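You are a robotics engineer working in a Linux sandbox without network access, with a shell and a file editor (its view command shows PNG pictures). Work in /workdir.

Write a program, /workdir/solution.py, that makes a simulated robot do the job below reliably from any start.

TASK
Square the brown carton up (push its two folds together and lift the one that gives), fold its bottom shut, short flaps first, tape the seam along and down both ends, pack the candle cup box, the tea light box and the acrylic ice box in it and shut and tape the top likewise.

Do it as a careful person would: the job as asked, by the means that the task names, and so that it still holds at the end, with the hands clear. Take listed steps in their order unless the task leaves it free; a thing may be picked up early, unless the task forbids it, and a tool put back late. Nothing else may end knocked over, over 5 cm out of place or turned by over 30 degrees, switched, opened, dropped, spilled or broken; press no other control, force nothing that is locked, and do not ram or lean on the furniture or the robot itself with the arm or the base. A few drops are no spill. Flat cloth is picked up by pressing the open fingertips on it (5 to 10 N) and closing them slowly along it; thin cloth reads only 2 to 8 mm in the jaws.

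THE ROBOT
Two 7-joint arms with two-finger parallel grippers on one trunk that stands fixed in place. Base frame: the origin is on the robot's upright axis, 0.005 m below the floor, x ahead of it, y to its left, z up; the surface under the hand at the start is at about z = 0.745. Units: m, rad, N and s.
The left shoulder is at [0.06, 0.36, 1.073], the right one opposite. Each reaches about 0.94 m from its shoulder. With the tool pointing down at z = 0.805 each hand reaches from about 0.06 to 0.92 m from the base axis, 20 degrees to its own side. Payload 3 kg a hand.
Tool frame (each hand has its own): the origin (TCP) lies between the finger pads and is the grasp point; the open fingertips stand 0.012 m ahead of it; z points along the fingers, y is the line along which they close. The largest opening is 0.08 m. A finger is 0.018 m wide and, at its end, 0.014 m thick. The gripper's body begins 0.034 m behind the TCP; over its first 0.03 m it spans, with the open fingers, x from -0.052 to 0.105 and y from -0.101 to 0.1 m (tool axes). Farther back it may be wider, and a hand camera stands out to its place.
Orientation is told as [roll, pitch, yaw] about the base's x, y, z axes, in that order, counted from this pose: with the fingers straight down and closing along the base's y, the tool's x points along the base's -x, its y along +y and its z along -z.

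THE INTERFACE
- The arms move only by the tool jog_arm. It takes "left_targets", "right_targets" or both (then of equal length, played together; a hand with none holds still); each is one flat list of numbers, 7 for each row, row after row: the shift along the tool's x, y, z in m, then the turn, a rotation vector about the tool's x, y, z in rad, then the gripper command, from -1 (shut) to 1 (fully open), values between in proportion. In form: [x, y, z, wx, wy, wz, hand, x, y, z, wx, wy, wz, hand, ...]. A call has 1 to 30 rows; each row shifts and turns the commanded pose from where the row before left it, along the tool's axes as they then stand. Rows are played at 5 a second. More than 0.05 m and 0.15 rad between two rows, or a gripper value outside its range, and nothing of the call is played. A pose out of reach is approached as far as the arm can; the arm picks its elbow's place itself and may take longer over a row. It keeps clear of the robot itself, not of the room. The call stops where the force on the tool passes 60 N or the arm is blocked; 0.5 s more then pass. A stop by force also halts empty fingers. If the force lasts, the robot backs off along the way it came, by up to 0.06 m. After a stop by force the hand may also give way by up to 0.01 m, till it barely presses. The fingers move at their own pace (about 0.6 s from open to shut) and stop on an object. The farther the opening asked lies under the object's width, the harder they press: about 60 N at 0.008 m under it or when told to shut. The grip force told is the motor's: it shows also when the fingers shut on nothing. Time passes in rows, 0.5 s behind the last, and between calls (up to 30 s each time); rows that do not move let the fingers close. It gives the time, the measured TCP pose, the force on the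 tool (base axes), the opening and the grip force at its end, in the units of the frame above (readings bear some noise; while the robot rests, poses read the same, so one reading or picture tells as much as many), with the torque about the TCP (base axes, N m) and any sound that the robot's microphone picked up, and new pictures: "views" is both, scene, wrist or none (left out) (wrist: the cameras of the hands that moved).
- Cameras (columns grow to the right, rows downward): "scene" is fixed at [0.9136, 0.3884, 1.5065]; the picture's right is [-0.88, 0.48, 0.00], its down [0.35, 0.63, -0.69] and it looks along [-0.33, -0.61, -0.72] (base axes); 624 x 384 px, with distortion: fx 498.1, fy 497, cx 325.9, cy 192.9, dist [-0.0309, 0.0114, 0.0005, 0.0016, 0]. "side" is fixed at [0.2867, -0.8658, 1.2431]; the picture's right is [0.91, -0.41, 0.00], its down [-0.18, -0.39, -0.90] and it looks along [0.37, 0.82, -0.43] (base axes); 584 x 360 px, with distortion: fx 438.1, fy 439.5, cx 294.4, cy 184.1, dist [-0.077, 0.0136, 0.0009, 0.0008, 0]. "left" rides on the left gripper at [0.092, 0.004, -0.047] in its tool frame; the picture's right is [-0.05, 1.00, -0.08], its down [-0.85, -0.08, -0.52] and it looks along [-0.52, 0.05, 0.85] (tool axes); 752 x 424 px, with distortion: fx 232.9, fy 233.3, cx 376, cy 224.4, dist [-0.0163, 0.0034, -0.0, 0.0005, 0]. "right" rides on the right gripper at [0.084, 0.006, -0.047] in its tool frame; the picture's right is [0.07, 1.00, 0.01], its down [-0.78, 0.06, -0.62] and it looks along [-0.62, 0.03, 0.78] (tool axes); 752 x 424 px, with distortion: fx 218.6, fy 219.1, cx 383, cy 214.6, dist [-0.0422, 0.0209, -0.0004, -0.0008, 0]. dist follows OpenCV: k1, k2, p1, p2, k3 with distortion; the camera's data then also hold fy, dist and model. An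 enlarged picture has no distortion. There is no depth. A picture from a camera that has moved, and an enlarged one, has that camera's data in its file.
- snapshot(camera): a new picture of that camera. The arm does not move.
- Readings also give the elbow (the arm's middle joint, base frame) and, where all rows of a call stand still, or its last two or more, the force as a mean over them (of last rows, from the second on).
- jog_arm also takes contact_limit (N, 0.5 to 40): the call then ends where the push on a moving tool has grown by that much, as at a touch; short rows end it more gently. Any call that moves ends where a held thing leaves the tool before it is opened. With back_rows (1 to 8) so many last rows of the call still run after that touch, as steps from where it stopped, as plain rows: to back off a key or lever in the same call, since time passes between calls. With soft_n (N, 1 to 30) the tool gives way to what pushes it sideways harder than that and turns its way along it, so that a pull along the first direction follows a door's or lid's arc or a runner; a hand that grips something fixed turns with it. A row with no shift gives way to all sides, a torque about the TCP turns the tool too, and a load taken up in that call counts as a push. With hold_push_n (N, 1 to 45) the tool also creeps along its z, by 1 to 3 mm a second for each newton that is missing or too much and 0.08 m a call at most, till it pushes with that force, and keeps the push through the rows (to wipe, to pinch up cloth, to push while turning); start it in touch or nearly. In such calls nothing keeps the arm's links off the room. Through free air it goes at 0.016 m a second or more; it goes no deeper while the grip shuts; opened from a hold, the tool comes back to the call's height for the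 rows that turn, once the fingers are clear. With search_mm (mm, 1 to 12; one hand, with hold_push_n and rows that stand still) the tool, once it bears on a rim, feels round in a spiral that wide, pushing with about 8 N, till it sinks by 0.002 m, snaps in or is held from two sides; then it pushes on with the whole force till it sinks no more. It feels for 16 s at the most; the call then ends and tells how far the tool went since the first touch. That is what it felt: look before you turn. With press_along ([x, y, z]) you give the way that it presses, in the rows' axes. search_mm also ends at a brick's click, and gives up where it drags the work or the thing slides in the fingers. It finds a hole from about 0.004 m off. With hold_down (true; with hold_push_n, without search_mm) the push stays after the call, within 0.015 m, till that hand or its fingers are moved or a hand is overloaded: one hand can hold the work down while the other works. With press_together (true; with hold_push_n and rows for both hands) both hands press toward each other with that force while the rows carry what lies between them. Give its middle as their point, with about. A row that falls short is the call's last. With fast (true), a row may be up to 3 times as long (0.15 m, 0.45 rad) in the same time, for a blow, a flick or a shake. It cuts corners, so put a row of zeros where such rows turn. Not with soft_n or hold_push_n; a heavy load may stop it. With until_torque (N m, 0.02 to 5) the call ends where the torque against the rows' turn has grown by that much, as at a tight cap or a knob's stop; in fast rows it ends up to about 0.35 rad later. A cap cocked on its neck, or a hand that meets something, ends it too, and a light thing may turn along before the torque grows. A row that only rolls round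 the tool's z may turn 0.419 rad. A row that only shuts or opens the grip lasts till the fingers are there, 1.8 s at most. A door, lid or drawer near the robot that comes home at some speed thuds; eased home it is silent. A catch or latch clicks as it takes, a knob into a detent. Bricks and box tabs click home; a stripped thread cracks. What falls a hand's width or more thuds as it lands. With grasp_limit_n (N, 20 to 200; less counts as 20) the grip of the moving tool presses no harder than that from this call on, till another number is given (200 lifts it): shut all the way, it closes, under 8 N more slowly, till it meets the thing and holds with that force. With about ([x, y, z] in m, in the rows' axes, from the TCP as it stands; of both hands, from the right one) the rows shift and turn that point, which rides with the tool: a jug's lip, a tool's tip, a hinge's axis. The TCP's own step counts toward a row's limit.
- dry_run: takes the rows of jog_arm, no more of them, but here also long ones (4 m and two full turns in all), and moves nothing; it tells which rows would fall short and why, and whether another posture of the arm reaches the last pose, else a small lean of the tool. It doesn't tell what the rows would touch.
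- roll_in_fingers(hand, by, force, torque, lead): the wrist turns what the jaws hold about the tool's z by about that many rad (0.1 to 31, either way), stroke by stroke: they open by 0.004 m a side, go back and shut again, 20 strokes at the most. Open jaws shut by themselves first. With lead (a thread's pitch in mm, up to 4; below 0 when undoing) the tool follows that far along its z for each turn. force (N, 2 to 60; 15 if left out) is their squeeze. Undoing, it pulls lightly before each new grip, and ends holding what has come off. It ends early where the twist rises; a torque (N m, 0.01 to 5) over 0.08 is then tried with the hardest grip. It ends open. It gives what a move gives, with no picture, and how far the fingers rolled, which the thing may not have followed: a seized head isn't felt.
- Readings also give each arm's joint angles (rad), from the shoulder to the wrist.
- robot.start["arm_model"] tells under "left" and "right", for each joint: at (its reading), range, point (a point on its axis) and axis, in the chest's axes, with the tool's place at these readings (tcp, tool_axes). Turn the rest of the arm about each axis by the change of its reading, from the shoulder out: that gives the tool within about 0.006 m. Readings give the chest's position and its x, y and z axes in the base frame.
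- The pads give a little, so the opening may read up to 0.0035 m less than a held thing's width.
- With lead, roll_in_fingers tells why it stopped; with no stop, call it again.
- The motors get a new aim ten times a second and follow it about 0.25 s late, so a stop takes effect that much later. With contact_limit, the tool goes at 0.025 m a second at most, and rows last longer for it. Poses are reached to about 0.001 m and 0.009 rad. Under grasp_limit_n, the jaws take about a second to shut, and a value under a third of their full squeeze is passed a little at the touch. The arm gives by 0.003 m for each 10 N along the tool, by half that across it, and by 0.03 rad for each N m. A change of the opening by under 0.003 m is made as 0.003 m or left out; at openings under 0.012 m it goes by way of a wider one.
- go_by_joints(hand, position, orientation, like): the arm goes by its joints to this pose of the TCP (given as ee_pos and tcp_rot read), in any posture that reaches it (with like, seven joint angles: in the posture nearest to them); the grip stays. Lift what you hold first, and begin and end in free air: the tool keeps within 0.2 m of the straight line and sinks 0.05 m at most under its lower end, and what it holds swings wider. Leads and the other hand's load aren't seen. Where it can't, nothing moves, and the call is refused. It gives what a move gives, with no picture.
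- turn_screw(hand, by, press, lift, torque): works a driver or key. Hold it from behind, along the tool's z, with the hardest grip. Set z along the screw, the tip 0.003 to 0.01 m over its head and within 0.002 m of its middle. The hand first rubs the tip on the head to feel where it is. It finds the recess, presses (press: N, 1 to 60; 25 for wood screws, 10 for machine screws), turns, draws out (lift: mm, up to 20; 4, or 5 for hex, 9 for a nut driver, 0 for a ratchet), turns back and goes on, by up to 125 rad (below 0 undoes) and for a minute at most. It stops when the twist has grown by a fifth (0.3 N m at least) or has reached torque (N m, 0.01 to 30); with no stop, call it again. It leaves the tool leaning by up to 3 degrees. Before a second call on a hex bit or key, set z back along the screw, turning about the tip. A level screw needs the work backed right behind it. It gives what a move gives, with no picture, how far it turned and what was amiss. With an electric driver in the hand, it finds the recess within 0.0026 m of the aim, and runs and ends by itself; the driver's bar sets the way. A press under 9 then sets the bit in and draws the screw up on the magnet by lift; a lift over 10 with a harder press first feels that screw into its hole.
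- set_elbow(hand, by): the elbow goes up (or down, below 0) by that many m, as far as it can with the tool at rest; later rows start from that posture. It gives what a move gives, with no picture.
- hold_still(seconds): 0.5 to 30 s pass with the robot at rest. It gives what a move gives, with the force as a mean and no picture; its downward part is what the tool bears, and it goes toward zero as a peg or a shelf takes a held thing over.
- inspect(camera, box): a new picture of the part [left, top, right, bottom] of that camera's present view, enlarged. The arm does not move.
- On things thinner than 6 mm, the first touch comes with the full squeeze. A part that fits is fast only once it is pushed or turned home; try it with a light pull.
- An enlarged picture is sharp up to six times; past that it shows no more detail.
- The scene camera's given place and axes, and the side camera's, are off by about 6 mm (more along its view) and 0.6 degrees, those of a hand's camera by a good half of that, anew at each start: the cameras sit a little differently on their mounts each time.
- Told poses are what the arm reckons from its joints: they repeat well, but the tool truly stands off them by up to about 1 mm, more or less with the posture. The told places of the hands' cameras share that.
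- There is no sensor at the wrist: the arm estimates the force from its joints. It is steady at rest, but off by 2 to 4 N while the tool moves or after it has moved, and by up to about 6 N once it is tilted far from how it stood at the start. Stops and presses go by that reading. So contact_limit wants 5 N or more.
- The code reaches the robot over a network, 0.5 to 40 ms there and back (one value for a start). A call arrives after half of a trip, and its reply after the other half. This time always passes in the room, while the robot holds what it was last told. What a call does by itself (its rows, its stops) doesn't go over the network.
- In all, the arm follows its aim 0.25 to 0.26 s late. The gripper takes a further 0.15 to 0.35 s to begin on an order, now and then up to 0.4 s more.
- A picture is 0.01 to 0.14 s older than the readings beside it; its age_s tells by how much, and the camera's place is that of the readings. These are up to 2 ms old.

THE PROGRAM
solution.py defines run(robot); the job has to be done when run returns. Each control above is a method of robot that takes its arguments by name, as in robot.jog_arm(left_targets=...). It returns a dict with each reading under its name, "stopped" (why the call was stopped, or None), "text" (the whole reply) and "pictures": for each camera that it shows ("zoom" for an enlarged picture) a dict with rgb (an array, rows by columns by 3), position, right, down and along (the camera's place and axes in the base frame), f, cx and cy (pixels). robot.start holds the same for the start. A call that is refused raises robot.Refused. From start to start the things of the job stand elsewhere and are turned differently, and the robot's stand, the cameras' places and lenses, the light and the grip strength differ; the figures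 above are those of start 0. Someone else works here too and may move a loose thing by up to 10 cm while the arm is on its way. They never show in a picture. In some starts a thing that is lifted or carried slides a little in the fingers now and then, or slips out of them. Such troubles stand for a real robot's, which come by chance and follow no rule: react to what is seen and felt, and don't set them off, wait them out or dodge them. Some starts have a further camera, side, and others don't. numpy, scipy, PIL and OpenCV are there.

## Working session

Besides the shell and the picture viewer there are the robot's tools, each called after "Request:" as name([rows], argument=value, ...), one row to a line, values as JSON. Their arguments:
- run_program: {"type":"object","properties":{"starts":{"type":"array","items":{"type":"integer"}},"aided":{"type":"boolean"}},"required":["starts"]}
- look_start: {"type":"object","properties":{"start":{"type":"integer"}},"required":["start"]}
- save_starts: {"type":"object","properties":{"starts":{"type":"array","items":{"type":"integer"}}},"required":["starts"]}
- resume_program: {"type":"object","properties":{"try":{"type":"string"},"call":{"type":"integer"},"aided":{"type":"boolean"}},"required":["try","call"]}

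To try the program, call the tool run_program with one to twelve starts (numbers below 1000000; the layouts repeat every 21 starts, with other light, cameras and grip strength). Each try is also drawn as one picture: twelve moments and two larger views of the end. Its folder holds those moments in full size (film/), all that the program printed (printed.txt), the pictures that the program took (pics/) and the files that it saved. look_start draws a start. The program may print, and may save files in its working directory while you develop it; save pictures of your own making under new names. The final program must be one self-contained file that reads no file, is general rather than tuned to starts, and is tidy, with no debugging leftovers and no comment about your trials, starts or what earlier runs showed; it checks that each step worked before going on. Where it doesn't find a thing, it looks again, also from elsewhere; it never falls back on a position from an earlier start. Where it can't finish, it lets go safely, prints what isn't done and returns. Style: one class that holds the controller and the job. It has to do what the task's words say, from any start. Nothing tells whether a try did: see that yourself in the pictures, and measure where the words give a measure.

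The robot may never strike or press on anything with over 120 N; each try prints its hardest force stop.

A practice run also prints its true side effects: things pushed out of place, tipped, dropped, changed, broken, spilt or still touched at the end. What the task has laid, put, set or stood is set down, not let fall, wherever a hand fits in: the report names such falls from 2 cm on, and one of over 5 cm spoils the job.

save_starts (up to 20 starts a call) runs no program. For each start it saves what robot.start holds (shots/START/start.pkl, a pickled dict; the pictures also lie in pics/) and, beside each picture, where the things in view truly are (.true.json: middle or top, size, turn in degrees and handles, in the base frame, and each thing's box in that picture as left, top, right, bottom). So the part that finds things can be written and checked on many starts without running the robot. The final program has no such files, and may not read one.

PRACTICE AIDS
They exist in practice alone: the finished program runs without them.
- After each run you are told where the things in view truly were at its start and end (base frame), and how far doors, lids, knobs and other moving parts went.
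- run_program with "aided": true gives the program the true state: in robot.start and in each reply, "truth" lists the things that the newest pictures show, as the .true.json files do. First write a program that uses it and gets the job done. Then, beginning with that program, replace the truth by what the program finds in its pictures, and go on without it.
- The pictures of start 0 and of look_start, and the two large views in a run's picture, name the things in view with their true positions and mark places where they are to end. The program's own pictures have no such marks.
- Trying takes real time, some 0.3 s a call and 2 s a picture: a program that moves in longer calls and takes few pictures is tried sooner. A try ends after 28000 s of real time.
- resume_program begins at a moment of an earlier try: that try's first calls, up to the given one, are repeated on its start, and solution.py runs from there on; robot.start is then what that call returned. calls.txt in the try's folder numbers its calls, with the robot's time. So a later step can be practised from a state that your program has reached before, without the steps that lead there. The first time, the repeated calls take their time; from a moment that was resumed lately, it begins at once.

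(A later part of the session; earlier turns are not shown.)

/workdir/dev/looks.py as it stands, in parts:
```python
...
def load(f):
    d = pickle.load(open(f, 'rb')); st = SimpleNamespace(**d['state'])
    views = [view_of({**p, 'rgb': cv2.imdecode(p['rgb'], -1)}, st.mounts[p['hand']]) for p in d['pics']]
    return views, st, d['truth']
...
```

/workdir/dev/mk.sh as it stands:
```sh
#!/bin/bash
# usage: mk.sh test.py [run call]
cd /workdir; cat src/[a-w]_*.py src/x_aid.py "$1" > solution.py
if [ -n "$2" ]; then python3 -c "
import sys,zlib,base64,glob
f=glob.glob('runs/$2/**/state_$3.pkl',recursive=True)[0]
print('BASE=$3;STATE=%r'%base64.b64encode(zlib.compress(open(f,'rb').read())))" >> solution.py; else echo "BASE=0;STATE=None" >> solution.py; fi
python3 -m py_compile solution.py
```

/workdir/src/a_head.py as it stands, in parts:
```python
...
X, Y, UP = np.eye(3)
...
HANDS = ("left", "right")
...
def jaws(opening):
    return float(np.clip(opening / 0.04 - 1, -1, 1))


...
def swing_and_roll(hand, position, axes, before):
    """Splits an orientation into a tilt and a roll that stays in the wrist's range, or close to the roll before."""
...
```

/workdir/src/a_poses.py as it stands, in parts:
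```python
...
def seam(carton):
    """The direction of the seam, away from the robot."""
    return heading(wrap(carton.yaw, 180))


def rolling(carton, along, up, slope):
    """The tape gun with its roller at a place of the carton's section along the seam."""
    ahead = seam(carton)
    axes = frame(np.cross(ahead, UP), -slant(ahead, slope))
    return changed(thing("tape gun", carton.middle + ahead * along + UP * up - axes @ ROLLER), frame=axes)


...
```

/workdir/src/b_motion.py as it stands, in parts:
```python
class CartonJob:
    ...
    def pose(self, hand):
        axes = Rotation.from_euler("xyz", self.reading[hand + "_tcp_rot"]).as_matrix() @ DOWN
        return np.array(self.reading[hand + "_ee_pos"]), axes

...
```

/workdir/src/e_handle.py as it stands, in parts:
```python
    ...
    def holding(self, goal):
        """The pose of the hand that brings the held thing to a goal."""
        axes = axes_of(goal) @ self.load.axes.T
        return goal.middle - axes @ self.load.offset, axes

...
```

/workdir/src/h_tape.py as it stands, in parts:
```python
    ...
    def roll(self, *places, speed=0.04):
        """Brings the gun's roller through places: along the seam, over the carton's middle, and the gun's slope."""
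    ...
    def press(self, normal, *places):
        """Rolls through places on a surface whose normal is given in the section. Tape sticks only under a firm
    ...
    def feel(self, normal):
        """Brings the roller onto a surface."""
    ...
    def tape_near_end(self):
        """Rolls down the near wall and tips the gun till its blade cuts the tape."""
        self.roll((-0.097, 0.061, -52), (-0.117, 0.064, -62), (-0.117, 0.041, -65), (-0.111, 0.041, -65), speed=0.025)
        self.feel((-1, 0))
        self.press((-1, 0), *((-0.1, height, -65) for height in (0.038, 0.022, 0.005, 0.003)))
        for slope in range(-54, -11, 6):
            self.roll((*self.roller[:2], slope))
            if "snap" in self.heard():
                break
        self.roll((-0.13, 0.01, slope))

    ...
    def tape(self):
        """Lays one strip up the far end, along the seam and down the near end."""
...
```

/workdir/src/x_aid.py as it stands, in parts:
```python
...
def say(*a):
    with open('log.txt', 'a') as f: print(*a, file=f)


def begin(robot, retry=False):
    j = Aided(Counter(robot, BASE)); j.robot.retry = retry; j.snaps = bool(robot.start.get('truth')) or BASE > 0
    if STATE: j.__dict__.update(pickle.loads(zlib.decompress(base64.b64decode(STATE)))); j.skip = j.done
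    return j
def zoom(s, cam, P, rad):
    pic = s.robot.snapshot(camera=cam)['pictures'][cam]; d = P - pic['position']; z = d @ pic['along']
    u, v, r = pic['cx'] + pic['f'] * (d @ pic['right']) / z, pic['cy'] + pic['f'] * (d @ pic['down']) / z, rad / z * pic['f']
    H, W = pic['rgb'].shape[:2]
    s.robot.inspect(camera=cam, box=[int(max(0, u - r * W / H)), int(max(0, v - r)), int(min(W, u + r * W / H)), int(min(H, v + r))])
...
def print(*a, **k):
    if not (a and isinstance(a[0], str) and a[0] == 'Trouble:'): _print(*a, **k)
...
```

```bash
cd /workdir; cat dev/t_tape.py; sed -n 455,470p runs/126_start143/calls.txt | cut -c1-200; grep -l "left the tool" runs/1[012]*/printed.txt runs/1[012]*/log.txt 2>/dev/null | wc -l; grep -H "left the tool\|not in the fingers" runs/09*/printed.txt runs/1[012]*/printed.txt 2>/dev/null | cut -c1-200 | head -40
```

```text
def run(robot):
    s = begin(robot); s.until = s.done + 1 + (s.done == 10)
    far = Aided.tape_far_end
    Aided.tape_far_end = lambda s: (s.settle(['right'], grasp_limit_n=22), far(s))
    guarded(s)
455 1232.7 s jog_arm
456 1235.8 s jog_arm
457 1237.7 s jog_arm
458 1238.8 s jog_arm
459 1239.7 s jog_arm
460 1246.2 s jog_arm
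461 1246.9 s jog_arm
462 1248.0 s jog_arm
463 1249.2 s jog_arm
464 1250.3 s jog_arm
465 1251.8 s jog_arm
466 1253.3 s jog_arm
467 1254.4 s jog_arm
468 1256.5 s jog_arm
469 1258.5 s jog_arm
470 1259.8 s jog_arm
21
runs/092_start58/printed.txt:['time: 69.5', "right joints allow a turn about the tool's z of: [3.316, -2.793]", 'heard: crack', 'stopped in row 2 (right hand): the held thing left the tool; the comman
runs/093_start58/printed.txt:['time: 69.5', "right joints allow a turn about the tool's z of: [3.316, -2.793]", 'heard: crack', 'stopped in row 1 (right hand): the held thing left the tool; the comman
runs/101_start76/printed.txt:Stopped (the candle cup box is not in the fingers). Not done: finding the things and making room, and all that follows it.
runs/110_start100/printed.txt:Stopped (stopped in row 10 (right hand): the held thing left the tool; the commanded pose is now the measured one). Not done: packing the acrylic ice box, and all that fo
runs/116_start115/printed.txt:Trouble: stopped in row 4 (left hand): the held thing left the tool; the commanded pose is now the measured one
runs/116_start121/printed.txt:Trouble: a flap is not in the fingers
runs/116_start123/printed.txt:Trouble: a flap is not in the fingers
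runs/125_start125/printed.txt:Trouble: stopped in row 4 (right hand): the held thing left the tool; the commanded pose is now the measured one
runs/125_start139/printed.txt:Trouble: stopped in row 8 (right hand): the held thing left the tool; the commanded pose is now the measured one
runs/125_start143/printed.txt:Trouble: stopped in row 4 (right hand): the held thing left the tool; the commanded pose is now the measured one
runs/125_start143/printed.txt:Trouble: stopped in row 5 (right hand): the held thing left the tool; the commanded pose is now the measured one
runs/125_start144/printed.txt:Trouble: stopped in row 4 (right hand): the held thing left the tool; the commanded pose is now the measured one
```

```bash
cd /workdir; grep -H "TROUBLE" runs/0[89]*/log.txt runs/1[012]*/log.txt | grep "left the tool\|not in the fingers" | sed 's/runs.//; s/.log.txt:TROUBLE//; s/:[0-9]*//g' | cut -c1-170 | head -50; ls -d runs/0[89]* runs/1[012]* | wc -l
```

```text
082_start29 require < follow < move < shift < take < tape stopped in row 4 (right hand) the held thing left the tool; the commanded pose is now the measured one
082_start29 require < follow < move < shift < take < tape stopped in row 4 (right hand) the held thing left the tool; the commanded pose is now the measured one
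082_start29 require < follow < move < shift < take < pack stopped in row 4 (left hand) the held thing left the tool; the commanded pose is now the measured one
082_start32 require < follow < travel < set_down < clear_away < make_room < make_room_to_open stopped in row 12 (left hand) the held thing left the tool; the commanded po
082_start41 require < follow < travel < approach < pack stopped in row 4 (right hand) the held thing left the tool; the commanded pose is now the measured one
082_start7 require < follow < travel < set_down < clear_away < make_room < make_room_to_open stopped in row 11 (right hand) the held thing left the tool; the commanded po
082_start7 require < shut_on_flaps < trap_short_flaps a flap is not in the fingers
084_start22 require < follow < travel < set_down < clear_away < make_room < make_room_to_open stopped in row 4 (right hand) the held thing left the tool; the commanded po
084_start24 require < follow < close_on < take < clear_away < make_room < make_room_to_open stopped in row 3 (right hand) the held thing left the tool; the commanded pose
084_start24 require < check_load < look_at_load < set_down < clear_away < make_room < make_room_to_open the tea light box is not in the fingers
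084_start24 require < home < tape stopped in row 4 (right hand) the held thing left the tool; the commanded pose is now the measured one
084_start30 require < shut_on_flaps < stand_up a flap is not in the fingers
084_start30 require < shut_on_flaps < stand_up a flap is not in the fingers
084_start30 require < shut_on_flaps < stand_up a flap is not in the fingers
084_start30 require < shut_on_flaps < stand_up a flap is not in the fingers
084_start50 require < follow < close_on < take < clear_away < make_room < make_room_to_open stopped in row 6 (left hand) the held thing left the tool; the commanded pose 
084_start50 require < follow < close_on < take < clear_away < make_room < make_room_to_open stopped in row 4 (left hand) the held thing left the tool; the commanded pose 
084_start58 require < shut_on_flaps < stand_up a flap is not in the fingers
101_start65 require < follow < move < shift < take < bring < clear_away < make_room < make_room_to_open stopped in row 4 (left hand) the held thing left the tool; the com
101_start65 require < follow < move < shift < take < bring < clear_away < make_room < make_room_to_open stopped in row 4 (left hand) the held thing left the tool; the com
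101_start67 require < follow < travel < set_down < bring < clear_away < make_room < make_room_to_open stopped in row 4 (left hand) the held thing left the tool; the comma
101_start67 require < follow < move < shift < take < bring < clear_away < make_room < make_room_to_open stopped in row 4 (left hand) the held thing left the tool; the com
101_start67 require < follow < move < shift < take < set_in < pack stopped in row 6 (left hand) the held thing left the tool; the commanded pose is now the measured one
101_start72 require < follow < travel < set_down < bring < clear_away < make_room < make_room_to_open stopped in row 7 (right hand) the held thing left the tool; the comm
101_start72 require < follow < travel < look_from < approach < set_in < pack stopped in row 4 (right hand) the held thing left the tool; the commanded pose is now the mea
101_start72 require < follow < travel < look_from < approach < set_in < pack stopped in row 13 (left hand) the held thing left the tool; the commanded pose is now the mea
101_start76 require < follow < travel < set_down < bring < clear_away < make_room < make_room_to_open stopped in row 1 (right hand) the held thing left the tool; the comm
101_start76 require < follow < close_on < take < bring < clear_away < make_room < make_room_to_open stopped in row 4 (right hand) the held thing left the tool; the comman
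101_start76 require < check_load < take < bring < clear_away < make_room < make_room_to_open the candle cup box is not in the fingers
101_start76 require < check_load < take < bring < clear_away < make_room < make_room_to_open the candle cup box is not in the fingers
101_start76 require < check_load < take < bring < clear_away < make_room < make_room_to_open the candle cup box is not in the fingers
101_start78 require < follow < close_on < take < bring < clear_away < set_in < pack stopped in row 6 (left hand) the held thing left the tool; the commanded pose is now t
110_start100 require < follow < set_jaws < close_on < take < set_in < pack stopped in row 4 (right hand) the held thing left the tool; the commanded pose is now the measu
110_start100 require < follow < move < shift < take < set_in < pack stopped in row 4 (right hand) the held thing left the tool; the commanded pose is now the measured one
110_start100 require < follow < move < shift < take < set_in < pack stopped in row 1 (right hand) the held thing left the tool; the commanded pose is now the measured one
110_start102 require < check_load < look_at_load < straighten_gun < tape the tape gun is not in the fingers
110_start76 require < follow < trap_short_flaps stopped in row 6 (left hand) the held thing left the tool; the commanded pose is now the measured one
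110_start76 require < follow < travel < look_from < find < find_carton < trap_short_flaps stopped in row 3 (left hand) the held thing left the tool; the commanded pose is
110_start90 require < follow < set_jaws < close_on < take < bring < clear_away < make_room < make_room_to_open stopped in row 4 (right hand) the held thing left the tool;
118_start117 require < follow < move < shift < take < bring < clear_away < make_room < make_room_to_open stopped in row 4 (right hand) the held thing left the tool; the c
147
```

```bash
cd /workdir; cat > tmp/mkstate.py <<'E'
import pickle,sys,numpy as np
run,look,call=sys.argv[1:4]
d=pickle.load(open('runs/%s/look_%s.pkl'%(run,look),'rb'))
pickle.dump(d['state'],open('runs/%s/state_%s.pkl'%(run,call),'wb'))
print(d['state'].keys())
E
python3 tmp/mkstate.py 126_start143 432 459
cat > dev/t_near.py <<'E'

def run(robot):
    s = begin(robot); s.close_up = True
    s.aim = {h: s.pose(h) for h in HANDS}; s.holding_down = True; s.grip['left'] = jaws(0.028)
    s.wound['right'] = swing_and_roll('right', *s.aim['right'], 9)[3]
    s.roller = np.array([-0.085, 0.053, -45])
    s.roll((-0.097, 0.061, -52), (-0.117, 0.064, -62), (-0.117, 0.041, -65), (-0.111, 0.041, -65), speed=0.025)
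    P = s.carton.middle - seam(s.carton) * 0.105 + UP * 0.05
    def shot():
        for cam in ('side', 'scene'):
            try: zoom(s, cam, P, 0.07)
            except s.robot.Refused: pass
        s.robot.snapshot(camera='right')
        say({k: v for k, v in s.robot.truth.items() if 'tape' in k})
    s.feel((-1, 0)); shot()
    for h in (0.038, 0.022):
        s.press((-1, 0), (-0.1, h, -65)); shot()
E
dev/mk.sh dev/t_near.py 126_start143 459
```

```text
dict_keys(['aim', 'grip', 'wound', 'mounts', 'table', 'table_edges', 'carton', 'gun', 'leaflet', 'boxes', 'work', 'gun_home', 'load', 'slipped', 'roller', 'holding_down', 'squared', 'snaps', 'done'])
```

Request:
resume_program(try="126_start143", call=459, aided=true)

```text
start 143: the program crashed; ended at 1254 s after 22 calls; force stops 1, the hardest at 60 N; side effects: carton front top is still touched; carton taper is still touched; picture: runs/127_start143/film.png
truly, at the start (base frame, m): brown carton middle [0.54, -0.169, 0.732], turned -156.0 degrees; candle cup box middle [0.588, 0.131, 0.752], turned -18.0 degrees; brown carton inside top [0.522, -0.129, 0.802], turned -156.0 degrees; tea light box middle [0.403, 0.076, 0.75], turned 114.0 degrees; acrylic ice box middle [0.646, 0.025, 0.751], turned 23.0 degrees; brown carton back top flap middle [0.451, -0.302, 0.741], turned to 0.0 degrees (shut 90.0, open 0.0); brown carton right top flap middle [0.424, -0.309, 0.735], turned to -0.0 degrees (shut 90.0, open 0.0); red tape gun middle [0.491, -0.492, 0.76], turned 54.0 degrees; brown carton front top flap middle [0.574, -0.247, 0.732], turned to 0.0 degrees (shut 90.0, open 0.0); brown carton back wall middle [0.416, -0.224, 0.741], turned to 178.0 degrees (shut 90.0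, open 0.0); brown carton left top flap middle [0.598, -0.233, 0.739], turned to 0.0 degrees (shut 90.0, open 0.0); brown carton right wall middle [0.391, -0.235, 0.735], turned to 2.0 degrees (shut 90.0, open 0.0); brown carton left wall middle [0.565, -0.158, 0.739], turned to 2.0 degrees (shut 90.0, open 0.0); brown carton left bottom flap middle [0.532, -0.084, 0.739], turned to 0.0 degrees (shut 90.0, open 0.0); brown carton back bottom flap middle [0.382, -0.146, 0.741], turned to 0.0 degrees (shut 90.0, open 0.0); brown carton right bottom flap middle [0.358, -0.161, 0.735], turned to -0.0 degrees (shut 90.0, open 0.0)
truly, at the end (base frame, m): brown carton middle [0.559, 0.089, 0.783], turned 0.0 degrees; candle cup box middle [0.601, 0.02, 0.759], turned 91.0 degrees; brown carton inside top [0.559, 0.02, 0.738], turned 0.0 degrees; tea light box middle [0.52, 0.021, 0.757], turned 90.0 degrees; acrylic ice box middle [0.584, 0.018, 0.8], turned -90.0 degrees; red tape gun middle [0.331, 0.021, 0.931], turned 0.0 degrees; brown carton front top flap middle [0.559, 0.055, 0.833], turned to 90.3 degrees (shut 90.0, open 0.0); brown carton back top flap middle [0.559, -0.015, 0.834], turned to 90.2 degrees (shut 90.0, open 0.0); brown carton back wall middle [0.559, -0.05, 0.783], turned to 90.2 degrees (shut 90.0, open 0.0); brown carton left top flap middle [0.497, 0.02, 0.83], turned to 90.0 degrees (shut 90.0, open 0.0); brown carton front bottom flap middle [0.559, 0.055, 0.732], turned to 90.0 degrees (shut 90.0, open 0.0); brown carton back bottom flap middle [0.559, -0.015, 0.732], turned to 90.0 degrees (shut 90.0, open 0.0); brown carton left bottom flap middle [0.497, 0.02, 0.736], turned to 89.7 degrees (shut 90.0, open 0.0); brown carton left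 wall middle [0.462, 0.02, 0.783], turned to 89.8 degrees (shut 90.0, open 0.0); leaflet middle [0.832, -0.343, 0.863], turned -99.0 degrees
truly, parts that move: brown carton back top flap turns from 90 (shut) to 0 (open) degrees: 0 at the start, -53.6 to 90.2 on the way, 90.2 at the end; brown carton right top flap turns from 90 (shut) to 0 (open) degrees: -0 at the start, -54 to 94.2 on the way, 89.9 at the end; brown carton front top flap turns from 90 (shut) to 0 (open) degrees: 0 at the start, -54.1 to 90.3 on the way, 90.3 at the end; brown carton back wall turns from 90 (shut) to 0 (open) degrees: 178 at the start, 45 to 178 on the way, 90.2 at the end; brown carton left top flap turns from 90 (shut) to 0 (open) degrees: 0 at the start, -54.4 to 94.3 on the way, 90 at the end; brown carton right wall turns from 90 (shut) to 0 (open) degrees: 2 at the start, 2 to 135 on the way, 89.8 at the end; brown carton left wall turns from 90 (shut) to 0 (open) degrees: 2 at the start, 2 to 135 on the way, 89.8 at the end; brown carton left bottom flap turns from 90 (shut) to 0 (open) degrees: 0 at the start, -26.8 to 116.7 on the way, 89.7 at the end
Traceback (most recent call last):
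  File "solution.py", line 2138, in run
    s.feel((-1, 0)); shot()
    ~~~~~~^^^^^^^^^
  File "solution.py", line 1853, in feel
    raise RuntimeError("the roller does not meet the carton")
RuntimeError: the roller does not meet the carton
```

```bash
cd /workdir; cat runs/127_start143/log.txt | cut -c1-260
```

```text
463 roll: [ -0.111   0.041 -65.   ] [-0.1161  0.036 ] R[-0.7  1.8 -1.6] L[-3.2  1.8 17.9] gap 21.8 th 89.8 bb=90 fb=90 lb=90 rb=90 bt=90 ft=90 lt=90 mid [0.559 0.02  0.783] yaw -0.1 T [0.003 0.001 1.   ]
466 roll: [ -0.1112   0.041  -65.    ] [-0.1161  0.036 ] R[-0.6  1.8 -1.6] L[-3.4  1.8 18. ] gap 21.8 th 89.8 bb=90 fb=90 lb=90 bt=90 ft=90 lt=90 mid [0.559 0.02  0.783] yaw -0.2 T [0.001 0.001 1.   ]
469 roll: [ -0.1112   0.041  -65.    ] [-0.1161  0.036 ] R[-0.7  1.8 -1.6] L[-3.2  1.9 17.9] gap 21.8 th 89.8 bb=90 fb=90 lb=90 bt=90 ft=90 lt=90 mid [0.559 0.02  0.783] yaw -0.2 T [0.001 0.001 1.   ]
472 roll: [ -0.1112   0.041  -65.    ] [-0.1161  0.036 ] R[-0.7  1.8 -1.6] L[-3.2  1.9 17.7] gap 21.8 th 89.8 bb=90 fb=90 lb=90 bt=90 ft=90 lt=90 mid [0.559 0.02  0.783] yaw -0.2 T [0.001 0.001 1.   ]
475 roll: [ -0.1112   0.041  -65.    ] [-0.1161  0.036 ] R[-0.7  1.8 -1.6] L[-3.1  1.6 17.7] gap 21.8 th 89.8 bb=90 fb=90 lb=90 bt=90 ft=90 lt=90 mid [0.559 0.02  0.783] yaw -0.2 T [0.001 0.001 1.   ]
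478 roll: [ -0.1112   0.041  -65.    ] [-0.1161  0.036 ] R[-0.7  1.8 -1.6] L[-3.2  1.7 17.7] gap 21.8 th 89.8 bb=90 fb=90 lb=90 bt=90 ft=90 lt=90 mid [0.559 0.02  0.783] yaw -0.2 T [0.001 0.001 1.   ]
481 roll: [ -0.1112   0.041  -65.    ] [-0.1161  0.036 ] R[-0.7  1.8 -1.5] L[-3.1  1.7 17.9] gap 21.8 th 89.8 bb=90 fb=90 lb=90 bt=90 ft=90 lt=90 mid [0.559 0.02  0.783] yaw -0.2 T [0.001 0.001 1.   ]
```

```bash
cd /workdir; sed -i "s/^    s.roller = np.array(\[-0.085, 0.053, -45\])/&; s.aim['right'] = s.holding(rolling(s.carton, *s.roller))/" dev/t_near.py; dev/mk.sh dev/t_near.py 126_start143 459; tail -18 solution.py | cut -c1-150
```

```text
def run(robot):
    s = begin(robot); s.close_up = True
    s.aim = {h: s.pose(h) for h in HANDS}; s.holding_down = True; s.grip['left'] = jaws(0.028)
    s.wound['right'] = swing_and_roll('right', *s.aim['right'], 9)[3]
    s.roller = np.array([-0.085, 0.053, -45]); s.aim['right'] = s.holding(rolling(s.carton, *s.roller))
    s.roll((-0.097, 0.061, -52), (-0.117, 0.064, -62), (-0.117, 0.041, -65), (-0.111, 0.041, -65), speed=0.025)
    P = s.carton.middle - seam(s.carton) * 0.105 + UP * 0.05
    def shot():
        for cam in ('side', 'scene'):
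            try: zoom(s, cam, P, 0.07)
            except s.robot.Refused: pass
        s.robot.snapshot(camera='right')
        say({k: v for k, v in s.robot.truth.items() if 'tape' in k})
    s.feel((-1, 0)); shot()
    for h in (0.038, 0.022):
        s.press((-1, 0), (-0.1, h, -65)); shot()
BASE=459;STATE=b'eJzEvXlcTt/X/19JGSJCphCZhSRThmXMUDJmSinNSiXJnCkJyZREaSCZQmiOrubSoNKg8apI4zVW5vC70Nrn893n/tzf31+/nz/ux/15er3XWXvvtddee599Lsdlr43qJvX3z
```

Request:
resume_program(try="126_start143", call=459, aided=true)

```text
start 143: the program ran to its end; ended at 1252 s after 31 calls; force stops 0; side effects: carton front top is still touched; carton taper is still touched; picture: runs/128_start143/film.png
truly, at the start (base frame, m): brown carton middle [0.54, -0.169, 0.732], turned -156.0 degrees; candle cup box middle [0.588, 0.131, 0.752], turned -18.0 degrees; brown carton inside top [0.522, -0.129, 0.802], turned -156.0 degrees; tea light box middle [0.403, 0.076, 0.75], turned 114.0 degrees; acrylic ice box middle [0.646, 0.025, 0.751], turned 23.0 degrees; brown carton back top flap middle [0.451, -0.302, 0.741], turned to 0.0 degrees (shut 90.0, open 0.0); brown carton right top flap middle [0.424, -0.309, 0.735], turned to -0.0 degrees (shut 90.0, open 0.0); red tape gun middle [0.491, -0.492, 0.76], turned 54.0 degrees; brown carton front top flap middle [0.574, -0.247, 0.732], turned to 0.0 degrees (shut 90.0, open 0.0); brown carton back wall middle [0.416, -0.224, 0.741], turned to 178.0 degrees (shut 90.0, open 0.0); brown carton left top flap middle [0.598, -0.233, 0.739], turned to 0.0 degrees (shut 90.0, open 0.0); brown carton right wall middle [0.391, -0.235, 0.735], turned to 2.0 degrees (shut 90.0, open 0.0); brown carton left wall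 middle [0.565, -0.158, 0.739], turned to 2.0 degrees (shut 90.0, open 0.0); brown carton left bottom flap middle [0.532, -0.084, 0.739], turned to 0.0 degrees (shut 90.0, open 0.0); brown carton back bottom flap middle [0.382, -0.146, 0.741], turned to 0.0 degrees (shut 90.0, open 0.0); brown carton right bottom flap middle [0.358, -0.161, 0.735], turned to -0.0 degrees (shut 90.0, open 0.0)
truly, at the end (base frame, m): brown carton middle [0.562, 0.089, 0.783], turned 0.0 degrees; brown carton right top flap middle [0.625, 0.02, 0.83], turned to 90.0 degrees (shut 90.0, open 0.0); red tape gun middle [0.347, 0.021, 0.912], turned -1.0 degrees; brown carton front top flap middle [0.562, 0.055, 0.833], turned to 90.3 degrees (shut 90.0, open 0.0); brown carton back top flap middle [0.562, -0.015, 0.834], turned to 90.2 degrees (shut 90.0, open 0.0); brown carton right wall middle [0.659, 0.019, 0.783], turned to 89.8 degrees (shut 90.0, open 0.0); brown carton back wall middle [0.562, -0.049, 0.783], turned to 90.2 degrees (shut 90.0, open 0.0); brown carton left top flap middle [0.5, 0.02, 0.83], turned to 90.0 degrees (shut 90.0, open 0.0); brown carton left wall middle [0.465, 0.02, 0.783], turned to 89.8 degrees (shut 90.0, open 0.0); leaflet middle [0.832, -0.343, 0.863], turned -99.0 degrees
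truly, parts that move: brown carton back top flap turns from 90 (shut) to 0 (open) degrees: 0 at the start, 0 to 90.2 on the way, 90.2 at the end; brown carton right top flap turns from 90 (shut) to 0 (open) degrees: -0 at the start, -0 to 90 on the way, 90 at the end; brown carton front top flap turns from 90 (shut) to 0 (open) degrees: 0 at the start, 0 to 90.3 on the way, 90.3 at the end; brown carton back wall turns from 90 (shut) to 0 (open) degrees: 178 at the start, 90.2 to 178 on the way, 90.2 at the end; brown carton left top flap turns from 90 (shut) to 0 (open) degrees: 0 at the start, 0 to 90 on the way, 90 at the end; brown carton right wall turns from 90 (shut) to 0 (open) degrees: 2 at the start, 2 to 89.8 on the way, 89.8 at the end; brown carton left wall turns from 90 (shut) to 0 (open) degrees: 2 at the start, 2 to 89.9 on the way, 89.8 at the end; brown carton left bottom flap turns from 90 (shut) to 0 (open) degrees: 0 at the start, 0 to 0 on the way, 0 at the end
```

```bash
cd /workdir; cat runs/128_start143/log.txt | cut -c1-420; ls runs/128_start143/pics | grep png | grep -v "scene\|side"
```

```text
463 roll: [ -0.111   0.041 -65.   ] [-0.1111  0.04  ] R[-0.1  2.  -2. ] L[-3.4  1.8 17.9] gap 21.8 th 89.8 bt=90 ft=90 lt=90 rt=90 mid [0.559 0.02  0.783] yaw -0.2 T [0.    0.005 1.   ]
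466 roll: [ -0.1062   0.041  -65.    ] [-0.106   0.0407] R[-0.7  1.6 -2.6] L[-3.2  1.8 18. ] gap 21.8 th 89.8 bt=90 ft=90 lt=90 rt=90 mid [0.559 0.02  0.783] yaw -0.2 T [0.    0.005 1.   ]
  [467] ['heard: rip']
469 roll: [ -0.1011   0.041  -65.    ] [-0.1023  0.0393] R[-2.8  1.5 -2.5] L[-3.3  1.8 17.8] gap 21.8 th 89.8 bt=90 ft=90 lt=90 rt=90 mid [0.559 0.02  0.783] yaw -0.2 T [0.001 0.005 1.   ]
{'red tape gun': {'name': 'red tape gun', 'centre': [0.342, 0.022, 0.932], 'size': [0.307, 0.125, 0.058], 'yaw': 0.0, 'tilt': 90, 'foot_top_z': [0.809, 1.054], 'handles': [[0.25, 0.022, 0.956]]}}
477 roll: [ -0.0974   0.038  -65.    ] [-0.1022  0.0385] R[-11.2   1.3   4.3] L[-2.   1.4 16.9] gap 21.8 th 89.9 bt=90 ft=90 lt=90 rt=90 mid [0.559 0.02  0.783] yaw -0.2 T [0.001 0.005 1.   ]
{'red tape gun': {'name': 'red tape gun', 'centre': [0.342, 0.022, 0.93], 'size': [0.307, 0.125, 0.058], 'yaw': 0.0, 'tilt': 90, 'foot_top_z': [0.808, 1.052], 'handles': [[0.251, 0.022, 0.955]]}}
  [483] ['heard: rip']
485 roll: [ -0.0973   0.022  -65.    ] [-0.0973  0.0206] R[-1.7  1.4 -1.6] L[ 4.1  0.  16.8] gap 22.2 th 89.8 bt=90 ft=90 lt=90 rt=90 mid [0.562 0.02  0.783] yaw -0.2 T [0.001 0.003 1.   ]
{'red tape gun': {'name': 'red tape gun', 'centre': [0.347, 0.021, 0.912], 'size': [0.307, 0.125, 0.058], 'yaw': -1.0, 'tilt': 89, 'foot_top_z': [0.788, 1.036], 'handles': [[0.255, 0.022, 0.938]]}}
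527_zoom.png
529_zoom.png
530_right.png
535_zoom.png
537_zoom.png
538_right.png
543_zoom.png
545_zoom.png
546_right.png
```

```bash
cd /workdir/runs/128_start143/pics; python3 /workdir/mont.py 3 620 $PWD/527_zoom.png $PWD/535_zoom.png $PWD/543_zoom.png $PWD/530_right.png $PWD/538_right.png $PWD/546_right.png; ls /workdir/tmp/a.png; cat /workdir/mont.py | head -20
```

```text
/workdir/tmp/a.png
import sys,cv2,numpy as np,os
# usage: mont.py cols width files...
cols=int(sys.argv[1]); W=int(sys.argv[2]); fs=sys.argv[3:]
ims=[cv2.imread(f) for f in fs]
ims=[cv2.resize(i,(W,int(i.shape[0]*W/i.shape[1])),interpolation=cv2.INTER_AREA if i.shape[1]>W else cv2.INTER_CUBIC) for i in ims]
for i,f in zip(ims,fs): cv2.putText(i,os.path.basename(f)[:-4],(4,14),0,0.5,(0,0,255),1,cv2.LINE_AA)
rows=[]
for k in range(0,len(ims),cols):
    r=ims[k:k+cols]; H=max(i.shape[0] for i in r)
    r=[np.pad(i,((0,H-i.shape[0]),(0,0),(0,0))) for i in r]
    r=np.hstack(r); rows.append(np.pad(r,((0,0),(0,W*cols-r.shape[1]),(0,0))))
cv2.imwrite('/workdir/tmp/a.png',np.vstack(rows))
```

View /workdir/tmp/a.png

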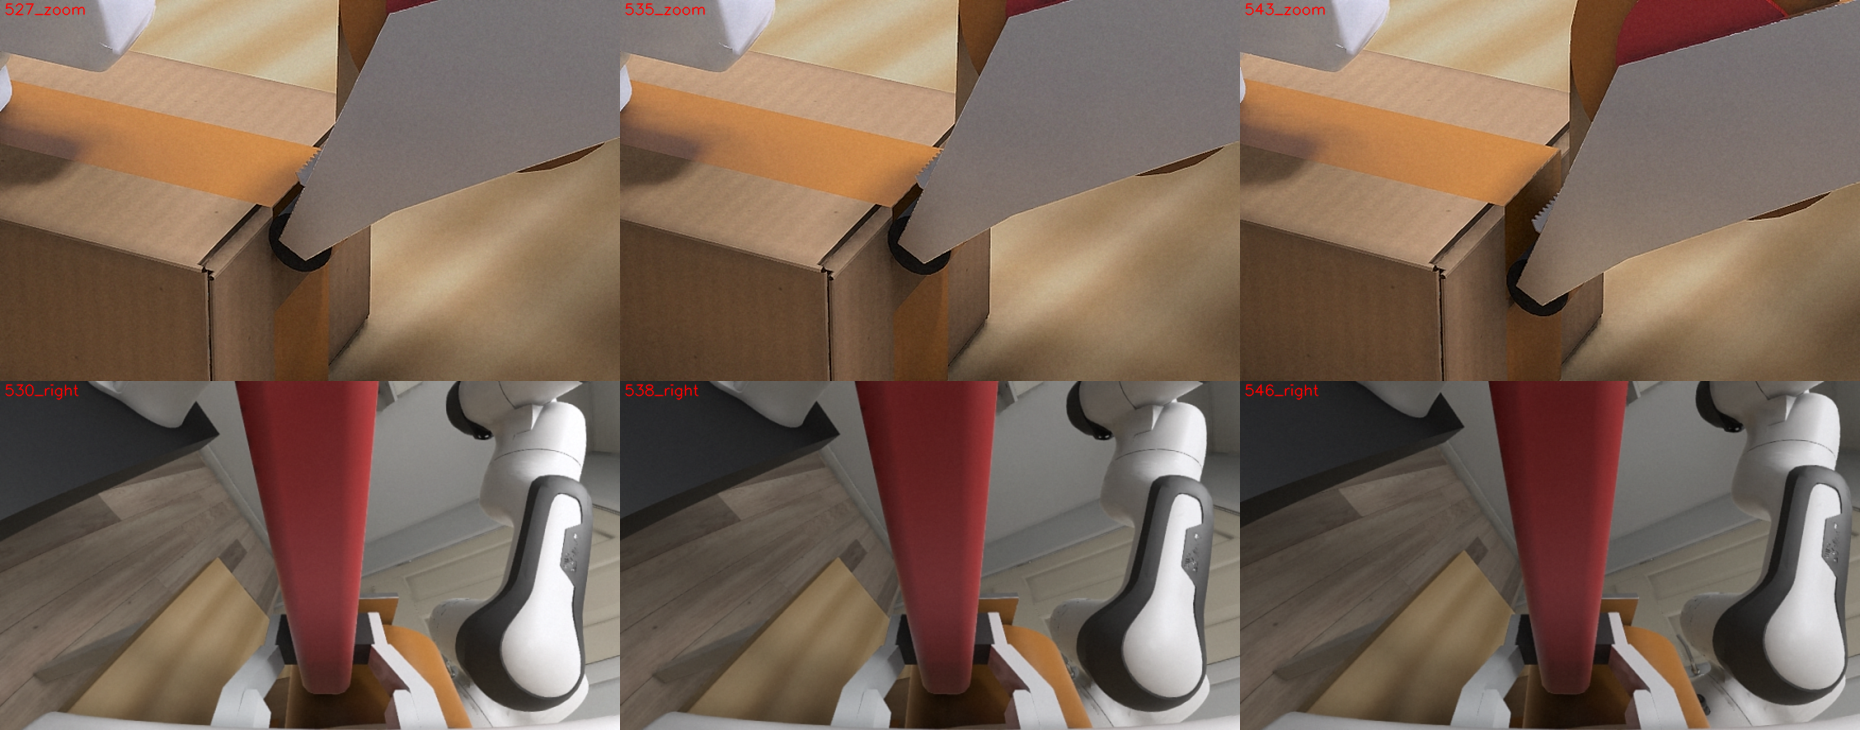

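```bash
cd /workdir; python3 - <<'E'
p='src/h_tape.py'; s=open(p).read()
s=s.replace('''        """Rolls down the near wall and tips the gun till its blade cuts the tape."""
        self.roll((-0.097, 0.061, -52), (-0.117, 0.064, -62), (-0.117, 0.041, -65), (-0.111, 0.041, -65), speed=0.025)
''','''        """Rolls down the near wall, from just under its edge, and tips the gun till its blade cuts the tape."""
        self.roll((-0.097, 0.061, -52), (-0.117, 0.064, -62), (-0.117, 0.034, -65), (-0.111, 0.034, -65), speed=0.025)
''').replace("for height in (0.038, 0.022, 0.005, 0.003)","for height in (0.031, 0.018, 0.005, 0.002)")
open(p,'w').write(s)
E
cat > dev/t_near.py <<'E'

def run(robot):
    s = begin(robot); s.close_up = False
    s.aim = {h: s.pose(h) for h in HANDS}; s.holding_down = True; s.grip['left'] = jaws(0.028)
    s.wound['right'] = swing_and_roll('right', *s.aim['right'], 9)[3]
    s.roller = np.array([-0.085, 0.053, -45]); s.aim['right'] = s.holding(rolling(s.carton, *s.roller))
    s.tape_near_end()
    s.roll((-0.13, 0.15, -10), speed=0.15)
    zoom(s, 'scene', s.carton.middle - seam(s.carton) * 0.105 + UP * 0.03, 0.07)
    zoom(s, 'side', s.carton.middle - seam(s.carton) * 0.105 + UP * 0.03, 0.07)
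E
dev/mk.sh dev/t_near.py 126_start143 459
```

```text
(no output)
```

Request:
resume_program(try="126_start143", call=459, aided=true)

```text
start 143: the program ran to its end; ended at 1265 s after 18 calls; force stops 0; side effects: carton front top is still touched; carton taper is still touched; picture: runs/129_start143/film.png
truly, at the start (base frame, m): brown carton middle [0.54, -0.169, 0.732], turned -156.0 degrees; candle cup box middle [0.588, 0.131, 0.752], turned -18.0 degrees; brown carton inside top [0.522, -0.129, 0.802], turned -156.0 degrees; tea light box middle [0.403, 0.076, 0.75], turned 114.0 degrees; acrylic ice box middle [0.646, 0.025, 0.751], turned 23.0 degrees; brown carton back top flap middle [0.451, -0.302, 0.741], turned to 0.0 degrees (shut 90.0, open 0.0); brown carton right top flap middle [0.424, -0.309, 0.735], turned to -0.0 degrees (shut 90.0, open 0.0); red tape gun middle [0.491, -0.492, 0.76], turned 54.0 degrees; brown carton front top flap middle [0.574, -0.247, 0.732], turned to 0.0 degrees (shut 90.0, open 0.0); brown carton back wall middle [0.416, -0.224, 0.741], turned to 178.0 degrees (shut 90.0, open 0.0); brown carton left top flap middle [0.598, -0.233, 0.739], turned to 0.0 degrees (shut 90.0, open 0.0); brown carton right wall middle [0.391, -0.235, 0.735], turned to 2.0 degrees (shut 90.0, open 0.0); brown carton left wall middle [0.565, -0.158, 0.739], turned to 2.0 degrees (shut 90.0, open 0.0); brown carton left bottom flap middle [0.532, -0.084, 0.739], turned to 0.0 degrees (shut 90.0, open 0.0); brown carton back bottom flap middle [0.382, -0.146, 0.741], turned to 0.0 degrees (shut 90.0, open 0.0); brown carton right bottom flap middle [0.358, -0.161, 0.735], turned to -0.0 degrees (shut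 90.0, open 0.0)
truly, at the end (base frame, m): brown carton middle [0.56, 0.089, 0.783], turned 0.0 degrees; brown carton right top flap middle [0.622, 0.02, 0.83], turned to 90.0 degrees (shut 90.0, open 0.0); brown carton front top flap middle [0.56, 0.055, 0.833], turned to 90.4 degrees (shut 90.0, open 0.0); red tape gun middle [0.452, 0.013, 1.085], turned -41.0 degrees; brown carton back top flap middle [0.56, -0.015, 0.834], turned to 90.1 degrees (shut 90.0, open 0.0); brown carton right wall middle [0.657, 0.019, 0.783], turned to 89.9 degrees (shut 90.0, open 0.0); brown carton back wall middle [0.56, -0.05, 0.783], turned to 90.1 degrees (shut 90.0, open 0.0); brown carton left top flap middle [0.497, 0.02, 0.83], turned to 90.0 degrees (shut 90.0, open 0.0); brown carton left wall middle [0.463, 0.02, 0.783], turned to 89.9 degrees (shut 90.0, open 0.0); leaflet middle [0.832, -0.343, 0.863], turned -99.0 degrees
truly, parts that move: brown carton back top flap turns from 90 (shut) to 0 (open) degrees: 0 at the start, 0 to 90.2 on the way, 90.1 at the end; brown carton right top flap turns from 90 (shut) to 0 (open) degrees: -0 at the start, -0 to 90 on the way, 90 at the end; brown carton front top flap turns from 90 (shut) to 0 (open) degrees: 0 at the start, 0 to 90.4 on the way, 90.4 at the end; brown carton back wall turns from 90 (shut) to 0 (open) degrees: 178 at the start, 90.1 to 178 on the way, 90.1 at the end; brown carton left top flap turns from 90 (shut) to 0 (open) degrees: 0 at the start, 0 to 90 on the way, 90 at the end; brown carton right wall turns from 90 (shut) to 0 (open) degrees: 2 at the start, 2 to 89.9 on the way, 89.9 at the end; brown carton left wall turns from 90 (shut) to 0 (open) degrees: 2 at the start, 2 to 89.9 on the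 way, 89.9 at the end; brown carton left bottom flap turns from 90 (shut) to 0 (open) degrees: 0 at the start, 0 to 89.7 on the way, 89.7 at the end
```

```bash
cd /workdir; cat runs/129_start143/log.txt | cut -c1-220; python3 mont.py 2 600 $PWD/runs/129_start143/pics/*zoom.png; grep -n "" runs/125_start139/printed.txt runs/125_start143/printed.txt | cut -c1-200; tail -3 runs/125_start139/calls.txt; tail -3 runs/125_start143/calls.txt
```

```text
461 roll: [ -0.111   0.034 -65.   ] [-0.1113  0.0327] R[-1.3  1.7 -2. ] L[-3.3  1.8 17.9]
462 roll: [ -0.1064   0.034  -65.    ] [-0.1067  0.0324] R[-0.7  1.8 -2.5] L[-3.2  1.8 17.7]
463 roll: [ -0.1018   0.034  -65.    ] [-0.1027  0.0317] R[-2.9  1.7 -1.6] L[-3.2  1.8 17.9]
  [464] ['heard: rip']
464 roll: [ -0.0978   0.034  -65.    ] [-0.1024  0.0313] R[-10.6   2.    2.1] L[-2.1  1.5 17.2]
  [465] ['heard: rip']
465 roll: [ -0.0975   0.031  -65.    ] [-0.1019  0.0288] R[-10.1   2.    1.9] L[-1.6  1.5 17. ]
466 roll: [ -0.097   0.018 -65.   ] [-0.1016  0.0146] R[-8.2  1.8  1.5] L[-1.7  1.2 17.2]
  [467] ['heard: rip']
467 roll: [ -0.0967   0.005  -65.    ] [-0.1012  0.0014] R[-7.7  0.4  1.5] L[-1.6  1.3 17.1]
468 roll: [ -0.0963   0.002  -65.    ] [-0.101  -0.0004] R[-8.9  0.7  1.5] L[-1.4  1.3 16.9]
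469 roll: [ -0.0963   0.002  -54.    ] [-0.1011 -0.0019] R[-6.1  1.  -1.6] L[-1.6  1.3 17.1]
470 roll: [ -0.0963   0.002  -48.    ] [-0.1007 -0.0015] R[-4.5  0.  -2.8] L[-1.6  1.2 17. ]
  [471] ['heard: snap']
471 roll: [ -0.0963   0.002  -42.    ] [-0.101  -0.0011] R[-6.1  0.4 -2.3] L[-1.3  1.3 17. ]
472 roll: [ -0.13   0.01 -42.  ] [-0.1303  0.009 ] R[ 1.   0.2 -3.1] L[-1.5  1.4 17.2]
  [473] ['the left forearm leant on something, up to 14 N']
473 roll: [ -0.13   0.15 -10.  ] [-0.1282  0.1491] R[-0.4 -0.5 -2.6] L[-2.   1.6 16.9]
runs/125_start139/printed.txt:1:Trouble: stopped in row 5 (left hand): the force on the tool passed its limit at 66 N (the readings are from after the stop); the commanded pose is now the measured one
runs/125_start139/printed.txt:2:Trouble: stopped in row 8 (right hand): the held thing left the tool; the commanded pose is now the measured one
runs/125_start139/printed.txt:3:Trouble: the tape gun is not to be seen
runs/125_start139/printed.txt:4:Trouble: the tape gun is not to be seen
runs/125_start139/printed.txt:5:Trouble: the tape gun is not to be seen
runs/125_start139/printed.txt:6:Trouble: the tape gun is not to be seen
runs/125_start139/printed.txt:7:Stopped (the tape gun is not to be seen). Not done: taping the top, and all that follows it.
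runs/125_start143/printed.txt:1:Trouble: the tape does not lie along the seam and down both ends
runs/125_start143/printed.txt:2:Trouble: the roller does not meet the carton
runs/125_start143/printed.txt:3:Trouble: stopped in row 4 (right hand): the held thing left the tool; the commanded pose is now the measured one
runs/125_start143/printed.txt:4:Trouble: stopped in row 5 (right hand): the held thing left the tool; the commanded pose is now the measured one
runs/125_start143/printed.txt:5:Trouble: the tape gun is not to be seen
runs/125_start143/printed.txt:6:Trouble: the tape gun is not to be seen
runs/125_start143/printed.txt:7:Trouble: the tape gun is not to be seen
runs/125_start143/printed.txt:8:Trouble: the tape gun is not to be seen
runs/125_start143/printed.txt:9:Stopped (the tape gun is not to be seen). Not done: putting the tape gun back, and all that follows it.
550 1459.0 s jog_arm
551 1460.0 s jog_arm
552 1462.9 s jog_arm
709 1796.4 s jog_arm
710 1797.3 s jog_arm
711 1799.3 s jog_arm
```

View /workdir/tmp/a.png

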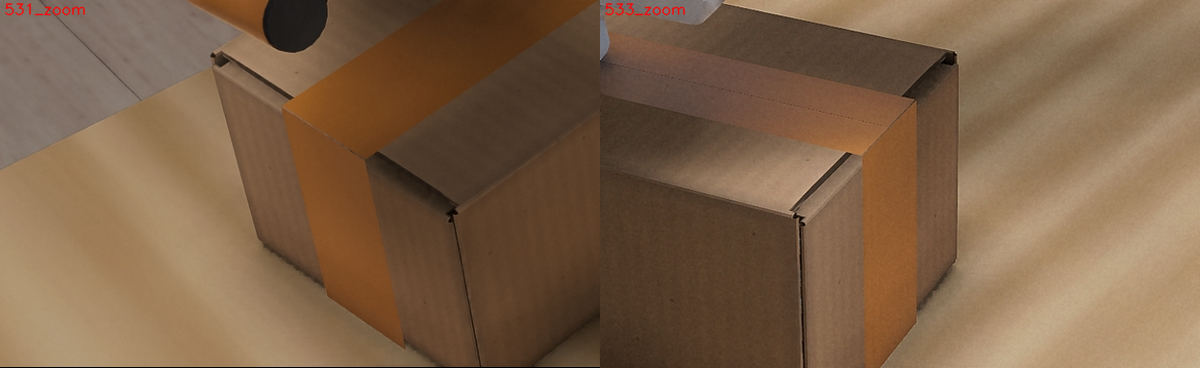

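```bash
cd /workdir; cat dev/raw.py; ls runs/125_start139/pics/*.png | tail -12 | xargs -n1 basename | tr '\n' ' '; echo; ls runs/125_start143/pics/*.png | tail -12 | xargs -n1 basename| tr '\n' ' '; a=($(ls runs/125_start139/pics/*.png | tail -3)); b=($(ls runs/125_start143/pics/*.png | tail -3)); python3 mont.py 3 620 ${a[@]} ${b[@]}
```

```text
exec(open('dev/looks.py').read())
import json
def pic(f):
    d=json.load(open(f[:-4]+'.json')); d={k:np.array(v) if isinstance(v,list) else v for k,v in d.items()}
    d['rgb']=cv2.imread(f)[...,::-1].copy(); return d
def surveyed(run,table):
    j=CartonJob.__new__(CartonJob); j.mounts={h:SimpleNamespace(error=np.zeros(6)) for h in HANDS}; j.squared=False; j.carton=None
    j.V=lambda *names:[view_of(pic('runs/%s/pics/%s.png'%(run,n)),j.mounts[n[4:]]) for n in names]
    fs=[os.path.basename(f)[:-4] for f in sorted(glob.glob('runs/%s/pics/*.png'%run)) if f[-8:-4] in('left','ight') and '000_' not in f][:8]
    j.look_round=lambda o:j.V(*fs); j.touch_table=lambda t:table; j.survey(); return j
577_right.png 579_right.png 584_left.png 584_right.png 587_right.png 589_right.png 591_right.png 597_left.png 597_right.png 600_right.png 602_right.png 604_right.png 
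741_right.png 743_right.png 748_left.png 748_right.png 751_right.png 753_right.png 755_right.png 760_left.png 760_right.png 764_right.png 766_right.png 768_right.png 
```

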